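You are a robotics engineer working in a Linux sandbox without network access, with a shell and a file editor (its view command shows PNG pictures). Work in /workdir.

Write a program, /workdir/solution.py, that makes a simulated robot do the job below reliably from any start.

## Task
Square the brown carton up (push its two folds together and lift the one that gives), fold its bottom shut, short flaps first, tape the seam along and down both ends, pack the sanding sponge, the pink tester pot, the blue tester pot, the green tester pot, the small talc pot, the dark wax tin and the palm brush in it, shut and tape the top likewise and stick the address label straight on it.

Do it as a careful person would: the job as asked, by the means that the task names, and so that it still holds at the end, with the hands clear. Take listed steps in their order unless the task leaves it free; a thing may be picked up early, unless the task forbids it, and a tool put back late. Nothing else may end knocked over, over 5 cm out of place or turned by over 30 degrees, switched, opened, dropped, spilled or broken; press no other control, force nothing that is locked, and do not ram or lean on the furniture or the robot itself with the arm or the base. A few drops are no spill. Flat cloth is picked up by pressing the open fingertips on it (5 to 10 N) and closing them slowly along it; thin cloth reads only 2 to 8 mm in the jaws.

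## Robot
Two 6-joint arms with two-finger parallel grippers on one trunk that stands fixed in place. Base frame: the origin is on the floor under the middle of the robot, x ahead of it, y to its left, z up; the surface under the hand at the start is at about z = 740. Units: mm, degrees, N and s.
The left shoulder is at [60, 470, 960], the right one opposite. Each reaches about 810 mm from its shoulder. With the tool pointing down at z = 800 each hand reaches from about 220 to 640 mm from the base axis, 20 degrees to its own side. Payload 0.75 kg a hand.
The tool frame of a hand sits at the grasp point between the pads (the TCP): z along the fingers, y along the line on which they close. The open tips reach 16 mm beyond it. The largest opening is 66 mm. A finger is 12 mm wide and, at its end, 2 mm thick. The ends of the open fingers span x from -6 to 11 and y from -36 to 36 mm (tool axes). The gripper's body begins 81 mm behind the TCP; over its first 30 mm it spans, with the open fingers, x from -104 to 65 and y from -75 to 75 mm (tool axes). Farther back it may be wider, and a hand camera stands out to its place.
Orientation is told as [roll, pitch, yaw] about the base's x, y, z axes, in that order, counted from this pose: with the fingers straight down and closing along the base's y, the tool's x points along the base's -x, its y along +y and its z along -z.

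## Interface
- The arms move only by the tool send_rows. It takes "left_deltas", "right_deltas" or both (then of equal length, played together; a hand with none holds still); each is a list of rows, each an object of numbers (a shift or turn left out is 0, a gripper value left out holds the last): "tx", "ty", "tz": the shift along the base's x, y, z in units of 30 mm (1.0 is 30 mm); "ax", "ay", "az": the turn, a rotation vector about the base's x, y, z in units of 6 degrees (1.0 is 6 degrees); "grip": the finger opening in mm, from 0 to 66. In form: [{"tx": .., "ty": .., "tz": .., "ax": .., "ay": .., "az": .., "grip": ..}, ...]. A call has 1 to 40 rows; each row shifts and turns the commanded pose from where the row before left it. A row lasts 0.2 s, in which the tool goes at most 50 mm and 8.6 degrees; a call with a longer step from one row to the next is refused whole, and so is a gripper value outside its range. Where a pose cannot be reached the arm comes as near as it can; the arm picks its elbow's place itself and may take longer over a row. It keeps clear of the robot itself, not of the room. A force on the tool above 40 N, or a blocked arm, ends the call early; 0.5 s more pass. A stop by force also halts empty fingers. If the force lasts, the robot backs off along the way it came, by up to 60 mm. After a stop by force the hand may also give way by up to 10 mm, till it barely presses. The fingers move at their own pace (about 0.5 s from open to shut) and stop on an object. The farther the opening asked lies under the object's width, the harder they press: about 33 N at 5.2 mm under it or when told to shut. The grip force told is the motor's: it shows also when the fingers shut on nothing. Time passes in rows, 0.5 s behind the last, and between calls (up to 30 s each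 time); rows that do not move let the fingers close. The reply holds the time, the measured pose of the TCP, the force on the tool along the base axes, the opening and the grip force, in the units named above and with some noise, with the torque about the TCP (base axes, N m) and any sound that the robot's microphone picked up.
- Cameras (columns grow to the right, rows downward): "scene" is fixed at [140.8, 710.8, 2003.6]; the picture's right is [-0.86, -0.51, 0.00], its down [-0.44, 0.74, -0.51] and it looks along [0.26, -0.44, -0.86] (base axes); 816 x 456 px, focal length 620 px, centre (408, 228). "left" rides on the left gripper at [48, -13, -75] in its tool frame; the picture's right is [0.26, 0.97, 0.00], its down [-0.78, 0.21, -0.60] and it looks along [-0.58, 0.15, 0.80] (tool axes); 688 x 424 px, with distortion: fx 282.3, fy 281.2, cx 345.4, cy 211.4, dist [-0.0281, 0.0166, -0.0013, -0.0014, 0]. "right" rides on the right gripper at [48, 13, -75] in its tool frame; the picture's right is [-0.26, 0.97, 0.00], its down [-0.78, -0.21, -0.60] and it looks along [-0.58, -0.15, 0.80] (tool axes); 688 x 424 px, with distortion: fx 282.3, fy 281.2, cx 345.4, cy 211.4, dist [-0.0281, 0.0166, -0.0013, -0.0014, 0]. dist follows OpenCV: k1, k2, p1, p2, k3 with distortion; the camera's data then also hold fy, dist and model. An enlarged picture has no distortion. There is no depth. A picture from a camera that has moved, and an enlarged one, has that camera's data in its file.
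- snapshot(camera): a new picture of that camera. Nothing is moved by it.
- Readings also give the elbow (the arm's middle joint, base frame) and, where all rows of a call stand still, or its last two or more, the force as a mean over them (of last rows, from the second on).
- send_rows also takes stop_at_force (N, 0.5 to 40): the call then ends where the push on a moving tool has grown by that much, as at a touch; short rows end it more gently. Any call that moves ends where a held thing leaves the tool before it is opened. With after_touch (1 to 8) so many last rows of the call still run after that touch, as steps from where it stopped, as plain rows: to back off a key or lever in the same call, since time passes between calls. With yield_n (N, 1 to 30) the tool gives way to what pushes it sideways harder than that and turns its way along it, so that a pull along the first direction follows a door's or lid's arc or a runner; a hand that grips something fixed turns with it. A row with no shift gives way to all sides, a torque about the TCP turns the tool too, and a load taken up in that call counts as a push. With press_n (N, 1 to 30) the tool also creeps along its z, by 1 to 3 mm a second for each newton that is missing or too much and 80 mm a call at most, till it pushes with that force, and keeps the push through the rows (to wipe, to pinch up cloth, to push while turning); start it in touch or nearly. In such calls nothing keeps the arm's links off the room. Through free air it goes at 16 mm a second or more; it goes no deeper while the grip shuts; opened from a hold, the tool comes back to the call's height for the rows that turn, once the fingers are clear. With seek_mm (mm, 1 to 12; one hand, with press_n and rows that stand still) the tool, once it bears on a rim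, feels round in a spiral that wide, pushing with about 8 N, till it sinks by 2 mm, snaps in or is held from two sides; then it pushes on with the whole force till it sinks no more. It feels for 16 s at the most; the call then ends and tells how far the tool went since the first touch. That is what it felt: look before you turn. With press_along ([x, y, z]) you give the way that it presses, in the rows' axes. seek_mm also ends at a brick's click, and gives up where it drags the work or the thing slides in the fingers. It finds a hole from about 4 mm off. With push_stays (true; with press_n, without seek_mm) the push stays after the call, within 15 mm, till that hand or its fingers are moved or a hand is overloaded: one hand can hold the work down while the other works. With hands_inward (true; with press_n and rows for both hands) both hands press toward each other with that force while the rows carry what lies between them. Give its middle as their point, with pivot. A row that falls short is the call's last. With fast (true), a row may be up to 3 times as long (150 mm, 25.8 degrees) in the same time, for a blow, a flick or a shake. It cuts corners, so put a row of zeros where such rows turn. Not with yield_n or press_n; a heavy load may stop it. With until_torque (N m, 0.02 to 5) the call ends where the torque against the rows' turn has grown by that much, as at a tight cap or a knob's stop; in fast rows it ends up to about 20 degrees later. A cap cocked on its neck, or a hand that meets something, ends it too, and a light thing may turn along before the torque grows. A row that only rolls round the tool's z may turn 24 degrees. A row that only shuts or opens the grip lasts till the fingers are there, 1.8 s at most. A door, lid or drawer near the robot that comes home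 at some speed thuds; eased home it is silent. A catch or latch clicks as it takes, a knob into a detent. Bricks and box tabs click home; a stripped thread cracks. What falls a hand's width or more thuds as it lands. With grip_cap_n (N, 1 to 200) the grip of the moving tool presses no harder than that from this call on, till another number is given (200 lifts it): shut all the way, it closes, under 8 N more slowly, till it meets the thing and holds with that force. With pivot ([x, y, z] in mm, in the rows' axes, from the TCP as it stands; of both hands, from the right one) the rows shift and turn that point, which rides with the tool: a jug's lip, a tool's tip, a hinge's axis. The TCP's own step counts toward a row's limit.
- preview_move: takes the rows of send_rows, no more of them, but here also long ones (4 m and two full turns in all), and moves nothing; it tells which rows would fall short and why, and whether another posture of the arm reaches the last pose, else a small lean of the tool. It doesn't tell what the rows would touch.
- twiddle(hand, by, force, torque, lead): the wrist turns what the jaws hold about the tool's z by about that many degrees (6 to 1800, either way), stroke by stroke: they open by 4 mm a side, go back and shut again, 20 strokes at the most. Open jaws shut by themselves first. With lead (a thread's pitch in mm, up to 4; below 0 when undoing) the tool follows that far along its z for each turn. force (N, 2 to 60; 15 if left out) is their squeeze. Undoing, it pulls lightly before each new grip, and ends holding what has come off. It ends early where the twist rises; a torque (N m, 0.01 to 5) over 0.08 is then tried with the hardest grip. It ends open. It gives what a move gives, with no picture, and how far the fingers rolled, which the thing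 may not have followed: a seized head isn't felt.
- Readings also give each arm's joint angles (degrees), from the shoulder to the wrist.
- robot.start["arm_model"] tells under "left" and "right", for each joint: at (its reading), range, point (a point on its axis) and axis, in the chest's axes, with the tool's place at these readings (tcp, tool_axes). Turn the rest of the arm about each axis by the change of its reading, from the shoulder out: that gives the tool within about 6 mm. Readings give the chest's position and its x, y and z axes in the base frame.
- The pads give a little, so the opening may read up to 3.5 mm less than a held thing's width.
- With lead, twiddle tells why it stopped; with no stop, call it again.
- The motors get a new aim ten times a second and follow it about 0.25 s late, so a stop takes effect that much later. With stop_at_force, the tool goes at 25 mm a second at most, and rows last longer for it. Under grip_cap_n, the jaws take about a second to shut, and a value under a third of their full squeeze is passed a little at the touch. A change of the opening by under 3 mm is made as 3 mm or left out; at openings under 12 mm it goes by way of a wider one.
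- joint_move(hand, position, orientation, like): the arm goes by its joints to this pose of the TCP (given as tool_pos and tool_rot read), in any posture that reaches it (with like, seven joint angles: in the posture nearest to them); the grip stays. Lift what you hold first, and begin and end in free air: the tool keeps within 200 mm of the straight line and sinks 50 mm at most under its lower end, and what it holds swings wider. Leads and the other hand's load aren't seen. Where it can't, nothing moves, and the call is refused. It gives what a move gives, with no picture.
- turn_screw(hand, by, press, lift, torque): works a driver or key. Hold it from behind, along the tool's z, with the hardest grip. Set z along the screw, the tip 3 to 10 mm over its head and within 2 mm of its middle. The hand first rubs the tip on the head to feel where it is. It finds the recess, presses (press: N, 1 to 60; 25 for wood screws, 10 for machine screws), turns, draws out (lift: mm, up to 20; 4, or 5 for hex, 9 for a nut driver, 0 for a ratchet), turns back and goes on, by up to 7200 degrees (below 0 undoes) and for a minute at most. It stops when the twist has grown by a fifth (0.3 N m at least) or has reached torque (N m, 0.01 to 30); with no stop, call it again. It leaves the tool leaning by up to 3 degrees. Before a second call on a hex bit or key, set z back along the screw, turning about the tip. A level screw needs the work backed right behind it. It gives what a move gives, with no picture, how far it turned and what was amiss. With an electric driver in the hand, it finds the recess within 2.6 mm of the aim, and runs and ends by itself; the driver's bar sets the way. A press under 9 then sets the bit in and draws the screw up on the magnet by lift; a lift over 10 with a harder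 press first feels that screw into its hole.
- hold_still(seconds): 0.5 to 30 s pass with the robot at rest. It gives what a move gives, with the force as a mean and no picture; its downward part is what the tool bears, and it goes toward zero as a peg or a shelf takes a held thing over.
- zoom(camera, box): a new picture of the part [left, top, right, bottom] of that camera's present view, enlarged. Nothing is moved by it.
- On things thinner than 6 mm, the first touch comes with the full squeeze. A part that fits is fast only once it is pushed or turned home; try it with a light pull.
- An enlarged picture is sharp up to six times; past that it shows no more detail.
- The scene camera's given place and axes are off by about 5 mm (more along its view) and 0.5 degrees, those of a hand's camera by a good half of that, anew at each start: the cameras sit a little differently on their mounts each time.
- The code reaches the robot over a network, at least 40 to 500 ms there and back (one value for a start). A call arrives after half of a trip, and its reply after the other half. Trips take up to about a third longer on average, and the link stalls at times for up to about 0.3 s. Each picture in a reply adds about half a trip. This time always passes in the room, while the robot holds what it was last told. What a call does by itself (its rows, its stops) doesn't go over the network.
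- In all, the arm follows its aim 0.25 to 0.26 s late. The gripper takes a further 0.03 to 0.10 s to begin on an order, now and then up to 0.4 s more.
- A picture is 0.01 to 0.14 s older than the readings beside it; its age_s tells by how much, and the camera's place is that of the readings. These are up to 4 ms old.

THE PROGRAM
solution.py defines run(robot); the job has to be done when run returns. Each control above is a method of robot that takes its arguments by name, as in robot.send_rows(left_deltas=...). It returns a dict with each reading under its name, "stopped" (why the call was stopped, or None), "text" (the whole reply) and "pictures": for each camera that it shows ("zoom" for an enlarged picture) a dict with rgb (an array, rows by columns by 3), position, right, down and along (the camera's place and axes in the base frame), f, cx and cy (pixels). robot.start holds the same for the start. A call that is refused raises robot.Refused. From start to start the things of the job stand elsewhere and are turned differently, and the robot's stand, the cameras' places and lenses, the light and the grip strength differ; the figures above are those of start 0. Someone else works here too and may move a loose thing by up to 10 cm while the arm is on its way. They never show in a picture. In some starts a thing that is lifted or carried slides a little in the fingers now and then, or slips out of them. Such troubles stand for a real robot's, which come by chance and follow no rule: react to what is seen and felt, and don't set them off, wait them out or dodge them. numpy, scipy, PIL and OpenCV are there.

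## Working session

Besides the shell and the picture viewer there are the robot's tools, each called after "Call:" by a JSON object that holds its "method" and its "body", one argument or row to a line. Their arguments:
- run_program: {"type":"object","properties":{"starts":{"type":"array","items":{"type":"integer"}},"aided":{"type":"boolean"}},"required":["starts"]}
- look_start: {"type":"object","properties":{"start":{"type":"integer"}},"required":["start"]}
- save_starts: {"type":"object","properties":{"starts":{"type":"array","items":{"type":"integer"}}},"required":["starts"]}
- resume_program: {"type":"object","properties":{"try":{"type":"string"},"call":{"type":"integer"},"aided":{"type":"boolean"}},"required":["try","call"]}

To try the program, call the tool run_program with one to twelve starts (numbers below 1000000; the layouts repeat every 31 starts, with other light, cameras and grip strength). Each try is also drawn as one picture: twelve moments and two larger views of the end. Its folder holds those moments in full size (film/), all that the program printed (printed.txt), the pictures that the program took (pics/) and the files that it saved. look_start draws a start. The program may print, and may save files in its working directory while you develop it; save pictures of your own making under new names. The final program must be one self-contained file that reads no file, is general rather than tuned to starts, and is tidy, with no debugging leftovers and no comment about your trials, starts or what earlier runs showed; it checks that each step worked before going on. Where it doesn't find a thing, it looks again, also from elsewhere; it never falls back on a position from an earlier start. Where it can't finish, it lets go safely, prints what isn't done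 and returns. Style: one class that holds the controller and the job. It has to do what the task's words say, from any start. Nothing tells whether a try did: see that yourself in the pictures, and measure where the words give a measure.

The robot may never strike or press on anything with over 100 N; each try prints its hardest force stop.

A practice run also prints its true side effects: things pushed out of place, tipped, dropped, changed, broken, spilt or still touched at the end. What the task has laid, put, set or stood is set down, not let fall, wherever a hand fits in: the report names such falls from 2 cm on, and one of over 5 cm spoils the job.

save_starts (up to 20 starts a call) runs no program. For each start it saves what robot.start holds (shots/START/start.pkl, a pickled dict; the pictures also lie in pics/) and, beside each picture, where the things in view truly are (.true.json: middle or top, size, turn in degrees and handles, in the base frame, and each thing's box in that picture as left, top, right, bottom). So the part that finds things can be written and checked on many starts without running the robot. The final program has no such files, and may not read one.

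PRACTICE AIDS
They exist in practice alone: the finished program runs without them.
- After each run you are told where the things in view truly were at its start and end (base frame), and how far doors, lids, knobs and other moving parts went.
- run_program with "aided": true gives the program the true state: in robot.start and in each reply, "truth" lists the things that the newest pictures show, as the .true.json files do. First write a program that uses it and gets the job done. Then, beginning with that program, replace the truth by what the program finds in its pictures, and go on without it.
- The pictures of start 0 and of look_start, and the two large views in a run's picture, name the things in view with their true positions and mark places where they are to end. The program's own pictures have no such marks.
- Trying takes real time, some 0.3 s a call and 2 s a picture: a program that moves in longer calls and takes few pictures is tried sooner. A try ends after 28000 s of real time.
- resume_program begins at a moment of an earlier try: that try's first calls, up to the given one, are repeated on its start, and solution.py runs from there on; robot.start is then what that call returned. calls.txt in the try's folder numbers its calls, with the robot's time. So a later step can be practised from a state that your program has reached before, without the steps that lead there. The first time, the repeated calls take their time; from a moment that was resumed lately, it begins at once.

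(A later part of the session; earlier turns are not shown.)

View /workdir/tmp/m.png

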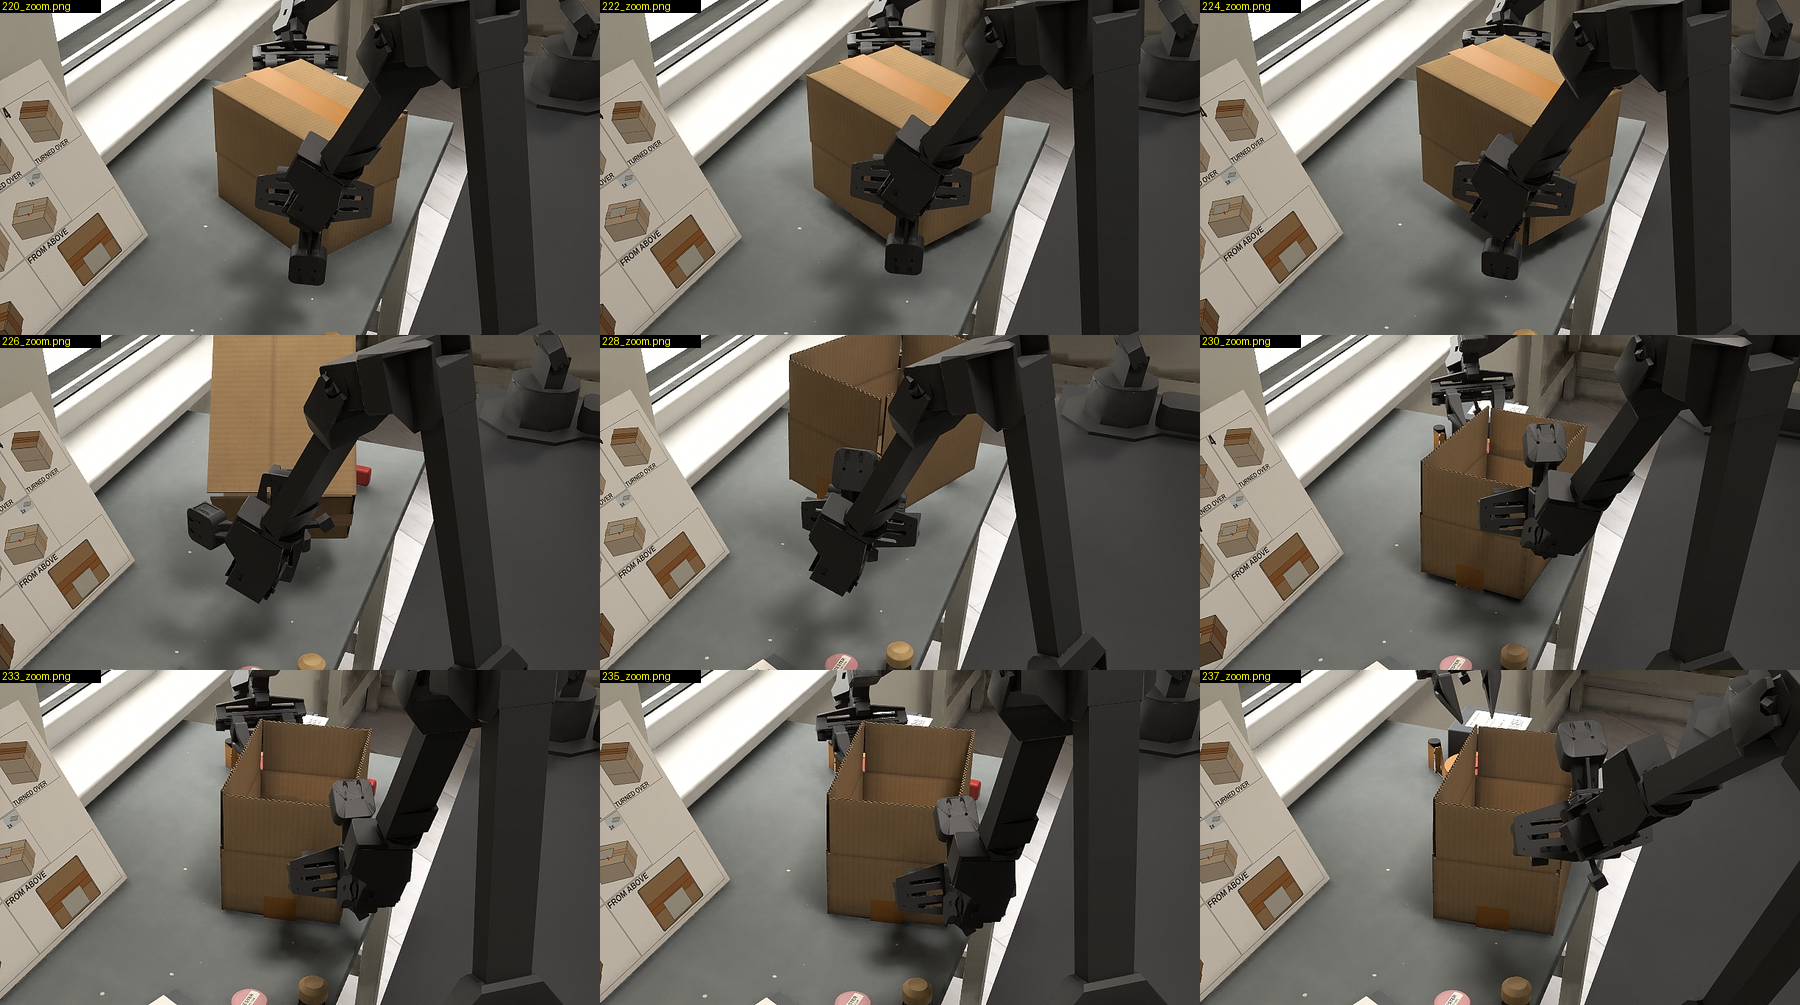

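```bash
cd /workdir && ls src dev tmp | head -80 && cat src/a_geometry.py src/b_poses.py
```

```text
dev:
L.py
aid.py
an1.py
an2.py
cal1.py
cal2.py
e.py
e1.py
fake.py
gun.py
kin.py
lay.py
lib0.py
lib1.py
mk.sh
mont.py
ops.py
ortho.py
sq.py

src:
a_geometry.py
b_poses.py
m_motion.py
p_fold.py
q_tape.py
r_turn.py

tmp:
m.png
m0.png
m12.png
m18.png
m6.png
r.py
r2.py
r3.py
t.py
u.py
"""Squares up a flat carton, tapes its bottom, packs it, tapes its top and labels it.

Units are mm, degrees and N, in the base frame. A hand's pose is (fingertip position, axes).
The carton's frame lies in its middle: u along the seam, v across it, w from bottom to top.
"""
import cv2
import numpy as np
from scipy.spatial.transform import Rotation

EX, EY, EZ = np.eye(3)
HANDS = ("left", "right")
SIDE = {"left": -1.0, "right": 1.0}
OTHER = {"left": "right", "right": "left"}
DOWN = np.diag([-1.0, 1.0, -1.0])
TABLE = 740.0

# The arms: sizes, joint ranges, and how the soft joints sag, stick and give (degrees, N m/rad).
SHOULDER = {"left": np.array([60.0, 470.0, 960.0]), "right": np.array([60.0, -470.0, 960.0])}
UPPER_ARM, FOREARM, HAND, TIP, CRANK = 305.9, 300.0, 216.0, 16.0, 11.25
LOWEST = np.array([-175.0, -104.0, 20.0, -175.0, -105.0, -175.0])
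HIGHEST = np.array([175.0, 70.0, 178.0, 175.0, 126.0, 175.0])
SAG = np.array([0.0, -0.9, -0.55, 0.0, 0.13, 0.05])
PLAY = np.array([0.11, 0.66, 0.44, 0.2, 0.24, 0.26])
STIFFNESS = np.array([80.0, 235.0, 280.0, 60.0, 200.0, 40.0])


def cos_sin(degrees):
    return np.cos(np.radians(degrees)), np.sin(np.radians(degrees))


def norm(vector):
    return float(np.linalg.norm(vector))


def unit(vector):
    return np.asarray(vector, float) / norm(vector)


def wrap(degrees, period=360.0):
    return (degrees + period / 2) % period - period / 2


def turn(vector):
    """The rotation with this rotation vector (degrees)."""
    return cv2.Rodrigues(np.radians(np.asarray(vector, float)))[0]


def turn_vector(rotation):
    return np.degrees(Rotation.from_matrix(rotation).as_rotvec())


def about_y(degrees):
    c, s = cos_sin(degrees)
    return np.array([[c, 0, s], [0, 1, 0], [-s, 0, c]])


def about_z(degrees):
    c, s = cos_sin(degrees)
    return np.array([[c, -s, 0], [s, c, 0], [0, 0, 1]])


def heading(degrees):
    return np.array([*cos_sin(degrees), 0.0])


def bearing(vector):
    return float(np.degrees(np.arctan2(vector[1], vector[0])))


def at_height(point, z):
    return np.array([point[0], point[1], z], float)


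def axes(z, x):
    """Axes whose z is given and whose x is as near to the given one as can be."""
    z = unit(z)
    x = unit(x - z * (x @ z))
    return np.column_stack([x, np.cross(z, x), z])


def leaning(toward, degrees):
    """Fingers that point down and, by so many degrees, toward a level direction."""
    c, s = cos_sin(degrees)
    return -EZ * c + toward * s


def shifted(pose, by):
    return (pose[0] + by, *pose[1:])


def shifted_way(way, by):
    return {hand: shifted(pose, by) for hand, pose in way.items()}


def backed(pose, distance):
    return shifted(pose, -pose[1][:, 2] * distance)


def chain(hand, q):
    """Fingertip, tool axes, elbow, wrist and the six joint axes at the angles q."""
    s = SIDE[hand]
    base = about_z(s * q[0])
    elbow = SHOULDER[hand] + base @ about_y(q[1] + CRANK)[:, 2] * UPPER_ARM
    forearm = base @ about_y(q[1] + q[2])
    wrist = elbow + forearm[:, 2] * FOREARM
    rolled = forearm @ about_z(s * q[3])
    tool = rolled @ about_y(q[4]) @ about_z(s * q[5])
    joints = np.array([s * EZ, base[:, 1], base[:, 1], s * forearm[:, 2], rolled[:, 1], s * tool[:, 2]])
    return wrist + tool[:, 2] * HAND, tool, elbow, wrist, joints


def forward(hand, q):
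    return chain(hand, q)[:2]


def joint_torques(hand, q, force, point=None):
    """What the joints bear (N m) when the tool pushes with this force at its tip or at a point."""
    tip, _, elbow, wrist, joints = chain(hand, q)
    levers = (tip if point is None else point) - np.array([SHOULDER[hand]] * 2 + [elbow] + [wrist] * 3)
    return np.sum(joints * np.cross(levers, force), axis=1) / 1000


def postures(hand, pose):
    """The two sets of joint angles for a pose; out of reach, those of the stretched arm."""
    s = SIDE[hand]
    wrist = pose[0] - pose[1][:, 2] * HAND - SHOULDER[hand]
    swivel = bearing(wrist)
    bend = np.arccos(np.clip((wrist @ wrist - UPPER_ARM**2 - FOREARM**2) / (2 * UPPER_ARM * FOREARM), -1, 0.995))
    lift = np.arctan2(norm(wrist[:2]), wrist[2]) - np.arctan2(FOREARM * np.sin(bend), UPPER_ARM + FOREARM * np.cos(bend))
    lift, bend = np.degrees(lift), np.degrees(bend)
    rest = (about_z(swivel) @ about_y(lift + bend)).T @ pose[1]
    pitch = np.degrees(np.arccos(np.clip(rest[2, 2], -1, 1)))
    roll, spin = bearing(rest[:, 2]), bearing([-rest[2, 0], rest[2, 1]])
    arm = [s * swivel, lift - CRANK, bend + CRANK]
    return [np.array(arm + [s * roll, pitch, s * spin]),
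            np.array(arm + [wrap(s * roll + 180), -pitch, wrap(s * spin + 180)])]


def inverse(hand, pose, near):
    """The joint angles for a pose that lie nearest to the given ones."""
    both = postures(hand, pose)
    for q in both:
        q[[3, 5]] = near[[3, 5]] + wrap(q[[3, 5]] - near[[3, 5]])
    return min(both, key=lambda q: np.abs(q - near).sum())


def margin(q):
    """Degrees to the nearest end of a joint's range."""
    return float(np.minimum(q - LOWEST, HIGHEST - q).min())


def reach(hand, pose):
    return max(margin(q) for q in postures(hand, pose))


def between(a, b, share):
    """The pose (with its force) part of the way from a to b."""
    return (a[0] + (b[0] - a[0]) * share, turn(turn_vector(b[1] @ a[1].T) * share) @ a[1], a[2] + (b[2] - a[2]) * share)


def margin_along(hand, q, poses):
    """The least margin on the straight way through poses, begun at the angles q."""
    least = margin(q)
    for a, b in zip(poses, poses[1:]):
        for share in (0.25, 0.5, 0.75, 1.0):
            q = inverse(hand, between((*a[:2], 0.0), (*b[:2], 0.0), share), q)
            least = min(least, margin(q))
    return least


def row_between(a, b):
    """The row that takes the command from one fingertip pose to another."""
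    shift = ((b[0] - b[1][:, 2] * TIP) - (a[0] - a[1][:, 2] * TIP)) / 30
    spin = turn_vector(b[1] @ a[1].T) / 6
    return np.concatenate([shift, spin])



# The carton: half its length and width, its flaps, and the height of its rim bottom up and upright.
HALF_LENGTH, HALF_WIDTH, HALF_HEIGHT, FLAP = 120.0, 85.0, 55.5, 85.0
RIM_INVERTED, RIM_UPRIGHT = 936.5, 854.5

# Balls that cover a hand (x, y, z from the fingertip, radius), and the robot's deck as a block.
HAND_BALLS = np.array([(0, -33, -6, 6), (0, 33, -6, 6), (0, -38, -40, 13), (0, 38, -40, 13), (0, -40, -75, 20), (0, 40, -75, 20),
                       (0, -55, -112, 22), (0, 55, -112, 22), (0, 0, -115, 28), (52, 0, -100, 24), (-72, 0, -138, 32),
                       (0, 0, -165, 45), (0, 0, -216, 45)], float)
DECK = (np.array([-135.0, 0.0, 593.0]), np.eye(3), np.array([300.0, 800.0, 300.0]))


def arm_balls(hand, q, carried=()):
    """Centres and radii of balls that cover forearm, hand and what it carries."""
    tip, tool, elbow, wrist, _ = chain(hand, q)
    balls = np.vstack([HAND_BALLS, *carried])
    forearm = [wrist + (elbow - wrist) * share for share in (0.2, 0.4, 0.6, 0.8, 1.0)]
    return np.vstack([tip + balls[:, :3] @ tool.T, forearm]), np.concatenate([balls[:, 3], [40.0] * 5])


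def block_distance(points, block):
    centre, frame, half = block
    beyond = np.abs((points - centre) @ frame) - half
    return np.linalg.norm(np.maximum(beyond, 0), axis=1) + np.minimum(beyond.max(axis=1), 0)


def level_axes(yaw):
    return heading(yaw), heading(yaw + 90)


def tilted(along, across, lean_along, lean_across, camera):
    """Axes of a hand whose jaws close across, with its body leant along and across by so many degrees."""
    upright = axes(leaning(-along, lean_along), camera * along)
    return turn(np.cross(EZ, across) * lean_across) @ upright


def stand_grip(centre, yaw, tipped, tilt=32.0, splay=0.0, back=0.0, depth=36.0):
    """Both hands on the short flaps that face the robot, the lying carton being tipped up so far."""
    u, v = level_axes(yaw)
    body = turn(-u * tipped)
    fingers = leaning(v, 90 - tilt)
    poses = {}
    for hand in HANDS:
        flap = about_z(SIDE[hand] * splay)
        tip = SIDE[hand] * 122 * u - 52 * v + 5 * EZ + flap @ (-(FLAP - depth) * v - fingers * back)
        poses[hand] = (centre + body @ tip, body @ flap @ axes(fingers, -EZ))
    return poses


def short_flap_grip(rim, yaw, hand, fold, lean, radius=50.0):
    """A hand that holds the short flap on its side from above, folded inward so far."""
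    u, v = level_axes(yaw)
    flap = turn(-v * SIDE[hand] * fold)
    hinge = rim + SIDE[hand] * HALF_LENGTH * u - 3.5 * EZ
    return hinge + flap @ (EZ * radius + SIDE[hand] * 2 * u), flap @ axes(leaning(-v, lean), -v)


def on_flap(hinge, inward, fold, radius, off=5.0):
    """The point so far off the outer face of a flap."""
    c, s = cos_sin(fold)
    return hinge + inward * (radius * s - off * c) + EZ * (radius * c + off * s)


def flap_force(inward, fold, radius):
    """The push that folds a long flap so far."""
    c, s = cos_sin(fold)
    return (inward * c - EZ * s) * (100 + 7.5 * fold) / radius


def by_finger(point, frame, outward, opening=66.0):
    """The pose at which the fingertip that lies toward outward is at the point."""
    across = frame[:, 1] * np.sign(frame[:, 1] @ outward)
    return point - across * opening / 2, frame


def gun_axes(travel, lean):
    """The tape gun on its roller, with its handle leant so far toward where it travels."""
    c, s = cos_sin(lean)
    return np.column_stack([-EZ * c - travel * s, -travel * c + EZ * s, np.cross(EZ, travel)])


# The tape gun's frame lies in its roller: x away from the handle, y toward the roll, z up as it lies.
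GUN_HOLD = (np.array([-176.0, 33.0, -22.0]), axes(np.array([np.sin(0.7), 0, -np.cos(0.7)]), EX))
GUN_WEIGHT = (4.0, np.array([-120.0, 50.0, 0.0]))
GUN_BALLS = np.array([(0, 0, 0, 28), (-50, 25, 0, 35), (-107, 60, 0, 62), (-220, 33, 0, 18), (-285, 33, 0, 18)], float)
ROLLER, ROLLER_HEIGHT = 12.5, 765.0


def viewing(hand, eye, target, side):
    """The pose at which a hand's camera, on the given side of the hand, sees the target above the fingers."""
    sight = np.array([-0.30, -0.07 * SIDE[hand], 1.0])
    frame = axes(target - eye, side) @ axes(sight, EX).T
    return eye - frame @ np.array([48.0, 13.0 * SIDE[hand], -75.0 - TIP]), frame
```

```bash
cd /workdir && cat src/m_motion.py src/p_fold.py
```

```text
class CartonPacker:
    """Controller and job."""

    def __init__(self, robot):
        self.robot = robot
        self.reading = robot.start
        self.offsets = {hand: np.zeros(6) for hand in HANDS}
        self.way = {hand: np.zeros(6) for hand in HANDS}
        self.load = {hand: None for hand in HANDS}
        self.lever = {hand: np.zeros(3) for hand in HANDS}
        self.carried = {hand: [] for hand in HANDS}
        self.blocks = {"deck": DECK, "table": (np.array([500.0, 0.0, 600.0]), np.eye(3), np.array([600.0, 900.0, 200.0]))}
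        self.goal, self.force, self.aim, self.sounds = {}, {}, {}, []
        for hand in HANDS:
            self.adopt(hand)

    # ---- Readings and motion ----

    def read_angles(self, hand):
        tool = Rotation.from_euler("xyz", self.reading[hand + "_tool_rot"], degrees=True).as_matrix() @ DOWN
        tip = np.array(self.reading[hand + "_tool_pos"]) + tool[:, 2] * TIP
        told = np.delete(np.array(self.reading[hand + "_joint angles"], float), 2)
        exact = inverse(hand, (tip, tool), told)
        return exact if np.abs(exact - told).max() < 0.3 else told

    def angles(self, hand):
        return self.read_angles(hand) + self.offsets[hand]

    def pose(self, hand):
        return forward(hand, self.angles(hand))

    def planned(self, hand):
        return forward(hand, self.goal[hand])

    def gap(self, hand):
        return self.reading[hand + "_finger_gap"]

    def command(self, hand):
        """The pose to ask for so that the soft arm comes to rest at its goal, pushing as wanted."""
        q = self.goal[hand]
        tip, tool = forward(hand, q)
        torque = joint_torques(hand, q, self.force[hand], tip + tool @ self.lever[hand])
        if self.load[hand] is not None:
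            weight, place = self.load[hand]
            torque += joint_torques(hand, q, EZ * weight, tip + tool @ place)
        return forward(hand, q - self.offsets[hand] + SAG + PLAY * self.way[hand] + np.degrees(torque / STIFFNESS))

    def adopt(self, hand):
        """Takes the place where the arm stands as its goal."""
        self.goal[hand], self.force[hand] = self.angles(hand), np.zeros(3)
        self.aim[hand] = self.command(hand)

    def send(self, rows, grips=None, **options):
        """Plays rows (six numbers each) for one hand or both; tells whether they ran through."""
        count = len(next(iter(rows.values())))
        for first in range(0, count, 40):
            deltas = {}
            for hand, own in rows.items():
                part = [dict(zip(("tx", "ty", "tz", "ax", "ay", "az"), map(float, row))) for row in own[first:first + 40]]
                if grips and hand in grips and first == 0:
                    part[0]["grip"] = float(grips[hand])
                deltas[hand + "_deltas"] = part
            self.reading = self.robot.send_rows(**deltas, **options)
            for line in self.reading["text"].splitlines():
                if line.startswith("heard:"):
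                    self.sounds += line[6:].replace(",", " ").split()
            if self.reading["stopped"]:
                for hand in rows:
                    self.adopt(hand)
                return False
        return True

    def follow(self, steps, grips=None, rest=0, **options):
        """Leads the arms through steps, each {hand: (joint angles, force)}."""
        hands = [hand for hand in HANDS if hand in steps[0]]
        rows = {hand: [] for hand in hands}
        for step in steps:
            new = {}
            for hand in hands:
                q, self.force[hand] = step[hand]
                self.way[hand] = np.clip(self.way[hand] + (q - self.goal[hand]) / 0.3, -1, 1)
                self.goal[hand] = q
                aim = self.command(hand)
                new[hand], self.aim[hand] = row_between(self.aim[hand], aim), aim
            parts = int(max(max(norm(row[:3]) / 1.6, norm(row[3:]) / 1.4) for row in new.values())) + 1
            for hand in hands:
                rows[hand] += [new[hand] / parts] * parts
        for hand in hands:
            rows[hand] += [np.zeros(6)] * rest
        return self.send(rows, grips, **options)

    def move(self, *ways, step=25.0, grips=None, rest=0, **options):
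        """Moves in straight lines through ways, each {hand: (tip, axes[, force to push with])}."""
        hands = [hand for hand in HANDS if any(hand in way for way in ways)]
        here = {hand: (*self.planned(hand), self.force[hand]) for hand in hands}
        q = {hand: self.goal[hand] for hand in hands}
        steps = []
        for way in ways:
            there = {hand: (*way[hand], np.zeros(3))[:3] if hand in way else here[hand] for hand in hands}
            count = max(max(norm(there[hand][0] - here[hand][0]) / step, norm(there[hand][2] - here[hand][2]) / 4,
                            norm(turn_vector(there[hand][1] @ here[hand][1].T)) / min(7.0, 2 + step / 5)) for hand in hands)
            count = int(count) + 1
            for k in range(1, count + 1):
                steps.append({})
                for hand in hands:
                    pose = between(here[hand], there[hand], k / count)
                    q[hand] = inverse(hand, pose, q[hand])
                    steps[-1][hand] = (q[hand], pose[2])
            here = there
        return self.follow(steps, grips, rest, **options)

    def shift(self, step=25.0, **by):
        return self.move({hand: shifted(self.planned(hand), vector) for hand, vector in by.items()}, step=step)

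    def settle(self, *hands, tries=2, within=2.0):
        """Takes out what free arms still miss their goals by."""
        for _ in range(tries):
            rows = {hand: row_between(self.pose(hand), self.planned(hand)) for hand in hands}
            rows = {hand: row for hand, row in rows.items()
                    if norm(self.pose(hand)[0] - self.planned(hand)[0]) > within or norm(row[3:]) * 6 > 1.0}
            if not rows:
                return
            parts = int(max(max(norm(row[:3]), norm(row[3:])) for row in rows.values())) + 1
            self.send({hand: [row / parts] * parts for hand, row in rows.items()})

    def grip(self, cap=200, **openings):
        self.send({hand: [np.zeros(6)] * 3 for hand in openings}, openings, grip_cap_n=cap)

    def touch(self, hand, direction, depth, force=7.0):
        """Feels its way along a direction; tells whether it met something."""
        return not self.move({hand: shifted(self.planned(hand), direction * depth)}, step=4, stop_at_force=force)

    def glide(self, *targets, grips=None):
        """Takes the arms straight through their joints' space to each of these sets of angles."""
        here, steps = {hand: self.goal[hand] for hand in targets[0]}, []
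        for there in targets:
            count = int(max(np.abs(there[hand] - here[hand]).max() for hand in there) / 6) + 1
            steps += [{hand: (here[hand] + (there[hand] - here[hand]) * k / count, np.zeros(3)) for hand in there}
                      for k in range(1, count + 1)]
            here = there
        return self.follow(steps, grips)

    def clearance(self, angles):
        """How far the arms, at these angles, keep from the things around and from each other."""
        balls = {hand: arm_balls(hand, angles.get(hand, self.goal[hand]), self.carried[hand]) for hand in HANDS}
        (left, left_radii), (right, right_radii) = balls.values()
        least = (np.linalg.norm(left[:, None] - right, axis=2) - left_radii[:, None] - right_radii).min()
        for hand in angles:
            centres, radii = balls[hand]
            least = min(least, *((block_distance(centres, block) - radii).min() for block in self.blocks.values()))
        return least

    def swing(self, poses, grips=None, then=()):
        """Takes the hands through free air to poses, by a detour if need be, in postures that suit the ways to come."""
        start = {hand: self.goal[hand] for hand in poses}
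        end = {hand: postures(hand, pose)[0] for hand, pose in poses.items()}

        def aside(angles, lift, pull):
            moved = {}
            for hand, q in angles.items():
                tip, tool = forward(hand, q)
                home = unit(at_height(SHOULDER[hand] + 200 * EX - tip, 0) + EY * SIDE[OTHER[hand]])
                moved[hand] = np.clip(inverse(hand, (tip + lift * EZ + pull * home, tool), q), LOWEST + 2, HIGHEST - 2)
            return moved

        def room(route):
            return min(self.clearance({hand: a[hand] + (b[hand] - a[hand]) * share for hand in a})
                       for a, b in zip([start] + route, route) for share in np.linspace(0.1, 1, 10))

        wanted = min(20.0, self.clearance(start) - 3, self.clearance(end) - 3)
        routes = [[end]] + [[aside(start, lift, pull), aside(end, lift, pull), end]
                            for lift, pull in ((50, 0), (50, 70), (110, 40), (20, 150), (110, 140), (180, 100), (180, 220))]
        route = next((route for route in routes if room(route) >= wanted), None) or max(routes, key=room)
        self.glide(*route, grips=grips)
        self.settle(*poses)

    # ---- Squaring up and standing ----

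    def square_up(self, centre, yaw):
        """Pushes the two folds together, lifts the one that gives and bends the walls past square."""
        u, v = level_axes(yaw)
        line = at_height(centre, TABLE) - 30 * v
        frames = {"left": axes(leaning(u, 18), u), "right": axes(leaning(-u, 5), -v)}
        spots = {"left": line - 140 * u, "right": line + 308 * u}
        self.swing({hand: (spots[hand] + 100 * EZ, frames[hand]) for hand in HANDS}, dict.fromkeys(HANDS, 0))
        self.move({hand: (spots[hand] + 22 * EZ, frames[hand]) for hand in HANDS}, step=15)
        self.settle(*HANDS)
        folds = {}
        for hand, along in (("left", -124), ("right", 292)):
            self.touch(hand, -EZ, 40)
            folds[hand] = at_height(line + along * u, self.pose(hand)[0][2])

        def push(force, angle=0, lean=(18, 0), slide=0, lift=0):
            c, s = cos_sin(angle)
            left = folds["left"] + u * slide
            right = folds["right"] + u * (170 * (c - 1) + slide) + EZ * 170 * s
            squeeze = unit(right - left) * force
            return {"left": (left, axes(leaning(u, lean[0]), u) @ about_z(lean[1]), squeeze),
                    "right": (right, frames["right"], EZ * lift - squeeze)}

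        self.move(push(0), push(8), step=8, rest=2)
        for force in (12, 16, 20, 24, 27, 30, 33):
            self.move(push(force, lift=8), rest=4)
            self.rep(force)
            if self.pose("right")[0][2] - folds["right"][2] > 18:
                break
        self.move(push(14, 14), push(10, 22, slide=5), push(7, 35, (22, 0), 20), push(5, 50, (32, 90), 45), step=8)

        def bend(angle, levelled, lean):
            c, s = cos_sin(angle)
            tip = turn(v * np.degrees(np.arctan2(170 * s, 240 + 170 * c)) * levelled)
            left, right = tip @ (-240 * u), tip @ (170 * (c * u + s * EZ))
            middle = line + u * (110 - (left + right) @ u / 2)
            return {"left": (middle + left - 2 * u + 2 * EZ, axes(leaning(u, lean), -v), 2 * u),
                    "right": (middle + right - 4 * EZ, axes(leaning(-u, 10), -v), -2 * u)}

        for args in ((60, .5, 35), (75, .8, 38), (90, 1, 40), (105, 1, 45), (120, 1, 50), (135, 1, 55)):
            self.move(bend(*args), step=10, rest=1)
        self.move(bend(135, 1, 55), rest=20); self.see('over')
        self.move(*(bend(*args) for args in ((120, .9, 55), (105, .6, 55), (95, .3, 55), (85, .1, 50), (75, 0, 50), (60, 0, 50))), step=10)
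        self.shift(left=-30 * u + 5 * EZ, right=40 * u + 50 * EZ)
        self.shift(left=-20 * u + 130 * EZ, right=20 * u + 30 * EZ)

    def stand(self, centre, yaw, spot):
        """Takes the lying carton by the short flaps that face the robot and stands it on its other end."""
        ways = []
        for tipped in range(0, 91, 15):
            share = tipped / 90
            c, s = cos_sin(tipped)
            middle = at_height(centre + (spot - centre) * share, TABLE + 140 * s + 88 * c + 25)
            ways.append(stand_grip(middle, yaw + (-90 - yaw) * share, tipped, splay=20 * share))
        before, holding = stand_grip(centre, yaw, 0, back=65), stand_grip(centre, yaw, 0)
        above = {hand: shifted(pose, 50 * EZ) for hand, pose in stand_grip(centre, yaw, 0, 50, back=90).items()}
        self.swing(above, dict.fromkeys(HANDS, 56), then=[before, holding, *ways])
        self.move(before)
        self.settle(*HANDS)
        self.move(holding, step=12)
        self.settle(*HANDS, tries=1)
        self.grip(left=0, right=0); self.see('held')
        self.move(*ways, step=15)
        self.settle(*HANDS)
        self.move({hand: shifted(self.planned(hand), -45 * EZ) for hand in HANDS}, step=4, stop_at_force=8)
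        self.grip(left=30, right=30)
        middle = at_height(spot, 880)
        self.move(stand_grip(middle, -90, 90, 22, 5), stand_grip(middle, -90, 90, 7, 5, depth=-25), step=15, grips=dict.fromkeys(HANDS, 40))

    # ---- Folding ----

    def crease_short_flaps(self, rim, yaw, spot):
        """Takes the carton by its short flaps to a spot and starts the crease of each."""
        def hold(hand, fold, at=spot, turned=-90.0, radius=50.0):
            return {hand: short_flap_grip(at, turned, hand, fold, -20, radius)}

        def both(fold, *args):
            return {**hold("left", fold, *args), **hold("right", fold, *args)}

        self.swing(both(-10, rim, yaw, 115), dict.fromkeys(HANDS, 56))
        self.move(both(-3, rim, yaw), step=12)
        self.settle(*HANDS, tries=1)
        self.grip(left=0, right=0); self.see('held')
        self.move(*(both(-3, rim + (spot - rim) * share + 5 * EZ, yaw + (-90 - yaw) * share) for share in (0, 0.5, 1)), both(-3), step=15)
        self.move({**hold("left", 15), **hold("right", -14)}, hold("left", 30), hold("left", 42), hold("left", 18), step=10)
        self.grip(left=30)
        self.move(hold("left", 18, radius=110), shifted_way(hold("left", -20, radius=110), 30 * EZ + 40 * EY), step=20); self.see('left')
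        self.move(*(hold("right", fold) for fold in (0, 15, 30, 42, 18)), step=10)
        self.grip(right=30)
        self.move(hold("right", 18, radius=110), shifted_way(hold("right", -20, radius=110), 30 * EZ - 40 * EY), step=20); self.see('right')

    def tuck_short_flaps(self, rim, yaw):
        """Bends both short flaps so far in that they spring back no higher than level."""
        u, _ = level_axes(yaw)

        def push(fold, lean, off=6.0, lift=0.0):
            return {hand: (on_flap(rim + SIDE[hand] * HALF_LENGTH * u + (lift - 3.5) * EZ, -SIDE[hand] * u, fold, 62, off),
                           axes(leaning(-SIDE[hand] * u, lean), -SIDE[hand] * u)) for hand in HANDS}

        bends = [push(*args) for args in ((15, 35), (30, 33), (50, 30), (70, 30), (90, 30), (110, 25), (125, 18), (140, 10), (155, 3), (168, 0))]
        self.swing(push(10, 35, 30, 50), dict.fromkeys(HANDS, 40), then=bends)
        self.move(push(10, 35, 20), step=15)
        self.settle(*HANDS); self.see('ready')
        self.move(*bends[:3], step=8); self.see('50')
        self.move(*bends[3:], step=8, rest=8); self.see('in')
        self.move(*bends[-2:3:-1], push(70, 30, 25), push(50, 30, 25, 60), step=15); self.see('rest')

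    def shut_long_flaps(self, rim, yaw, spot, new_yaw):
        """Carries the carton by its long flaps, folds them, and leaves the left hand on both across the seam."""
        def hold(at, turned, radius=32.0):
            u, v = level_axes(turned)
            return {"left": (at + HALF_WIDTH * v - 45 * u + radius * EZ, tilted(-u, v, 20, 0, 1)),
                    "right": (at - HALF_WIDTH * v + 58 * u + (radius + 15) * EZ, tilted(u, v, 20, 0, -1))}

        carrying = [hold(rim + (spot - rim) * share + 2 * EZ, yaw + (new_yaw - yaw) * share) for share in np.linspace(0, 1, 7)]
        self.swing(hold(rim, yaw, 110), dict.fromkeys(HANDS, 56), then=carrying)
        self.move(hold(rim, yaw), step=12)
        self.settle(*HANDS, tries=1)
        self.grip(left=0, right=0); self.see('held')
        self.move(*carrying, hold(spot, new_yaw), step=15)
        self.settle(*HANDS, tries=1); self.see('carried')
        u, v = level_axes(new_yaw)
        holding = self.planned("left")

        def near(fold, radius=70.0, off=3.0, effort=1.0):
            push = flap_force(v, fold, radius) * effort
            return {"right": (on_flap(spot - HALF_WIDTH * v + 20 * u, v, fold, radius, off), tilted(u, v, 25, -17, -1), push),
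                    "left": (*holding, -v * (push @ v))}

        def far(fold, lean, radius, opening, effort=1.0):
            point = on_flap(spot + HALF_WIDTH * v - 45 * u, -v, fold, radius, 3)
            return {"left": (*by_finger(point, tilted(-u, v, 20, -lean, 1), v, opening), flap_force(-v, fold, radius) * effort)}

        self.grip(right=40)
        self.move(near(0, 105, 0, 0), near(0, 105, 30, 0), near(0, 70, 20, 0), step=15)
        self.grip(right=0)
        self.settle("right")
        for fold in (0, 15, 30, 45, 60, 75, 90):
            self.move(near(fold), step=8); self.see(fold); self.rep('')
        self.move({"right": (*self.planned("right"), -18 * EZ)}, rest=2); self.see('pressed'); self.rep('')
        self.move(far(20, 20, 32, 6, 0), far(35, 35, 32, 6, 0), step=8); self.see('creased')
        self.grip(left=28)
        self.move(far(25, 20, 70, 28, 0), step=12); self.see('opened')
        for fold, lean in ((40, 15), (55, 10), (72, 5), (90, 0)):
            self.move(far(fold, lean, 71, 28), step=8); self.see(fold); self.rep('')
        self.move({"left": (*self.planned("left"), -24 * EZ), "right": self.planned("right")}, rest=2)
        self.shift(right=80 * EZ + 30 * u - 40 * v); self.see('shut'); self.rep('')
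```

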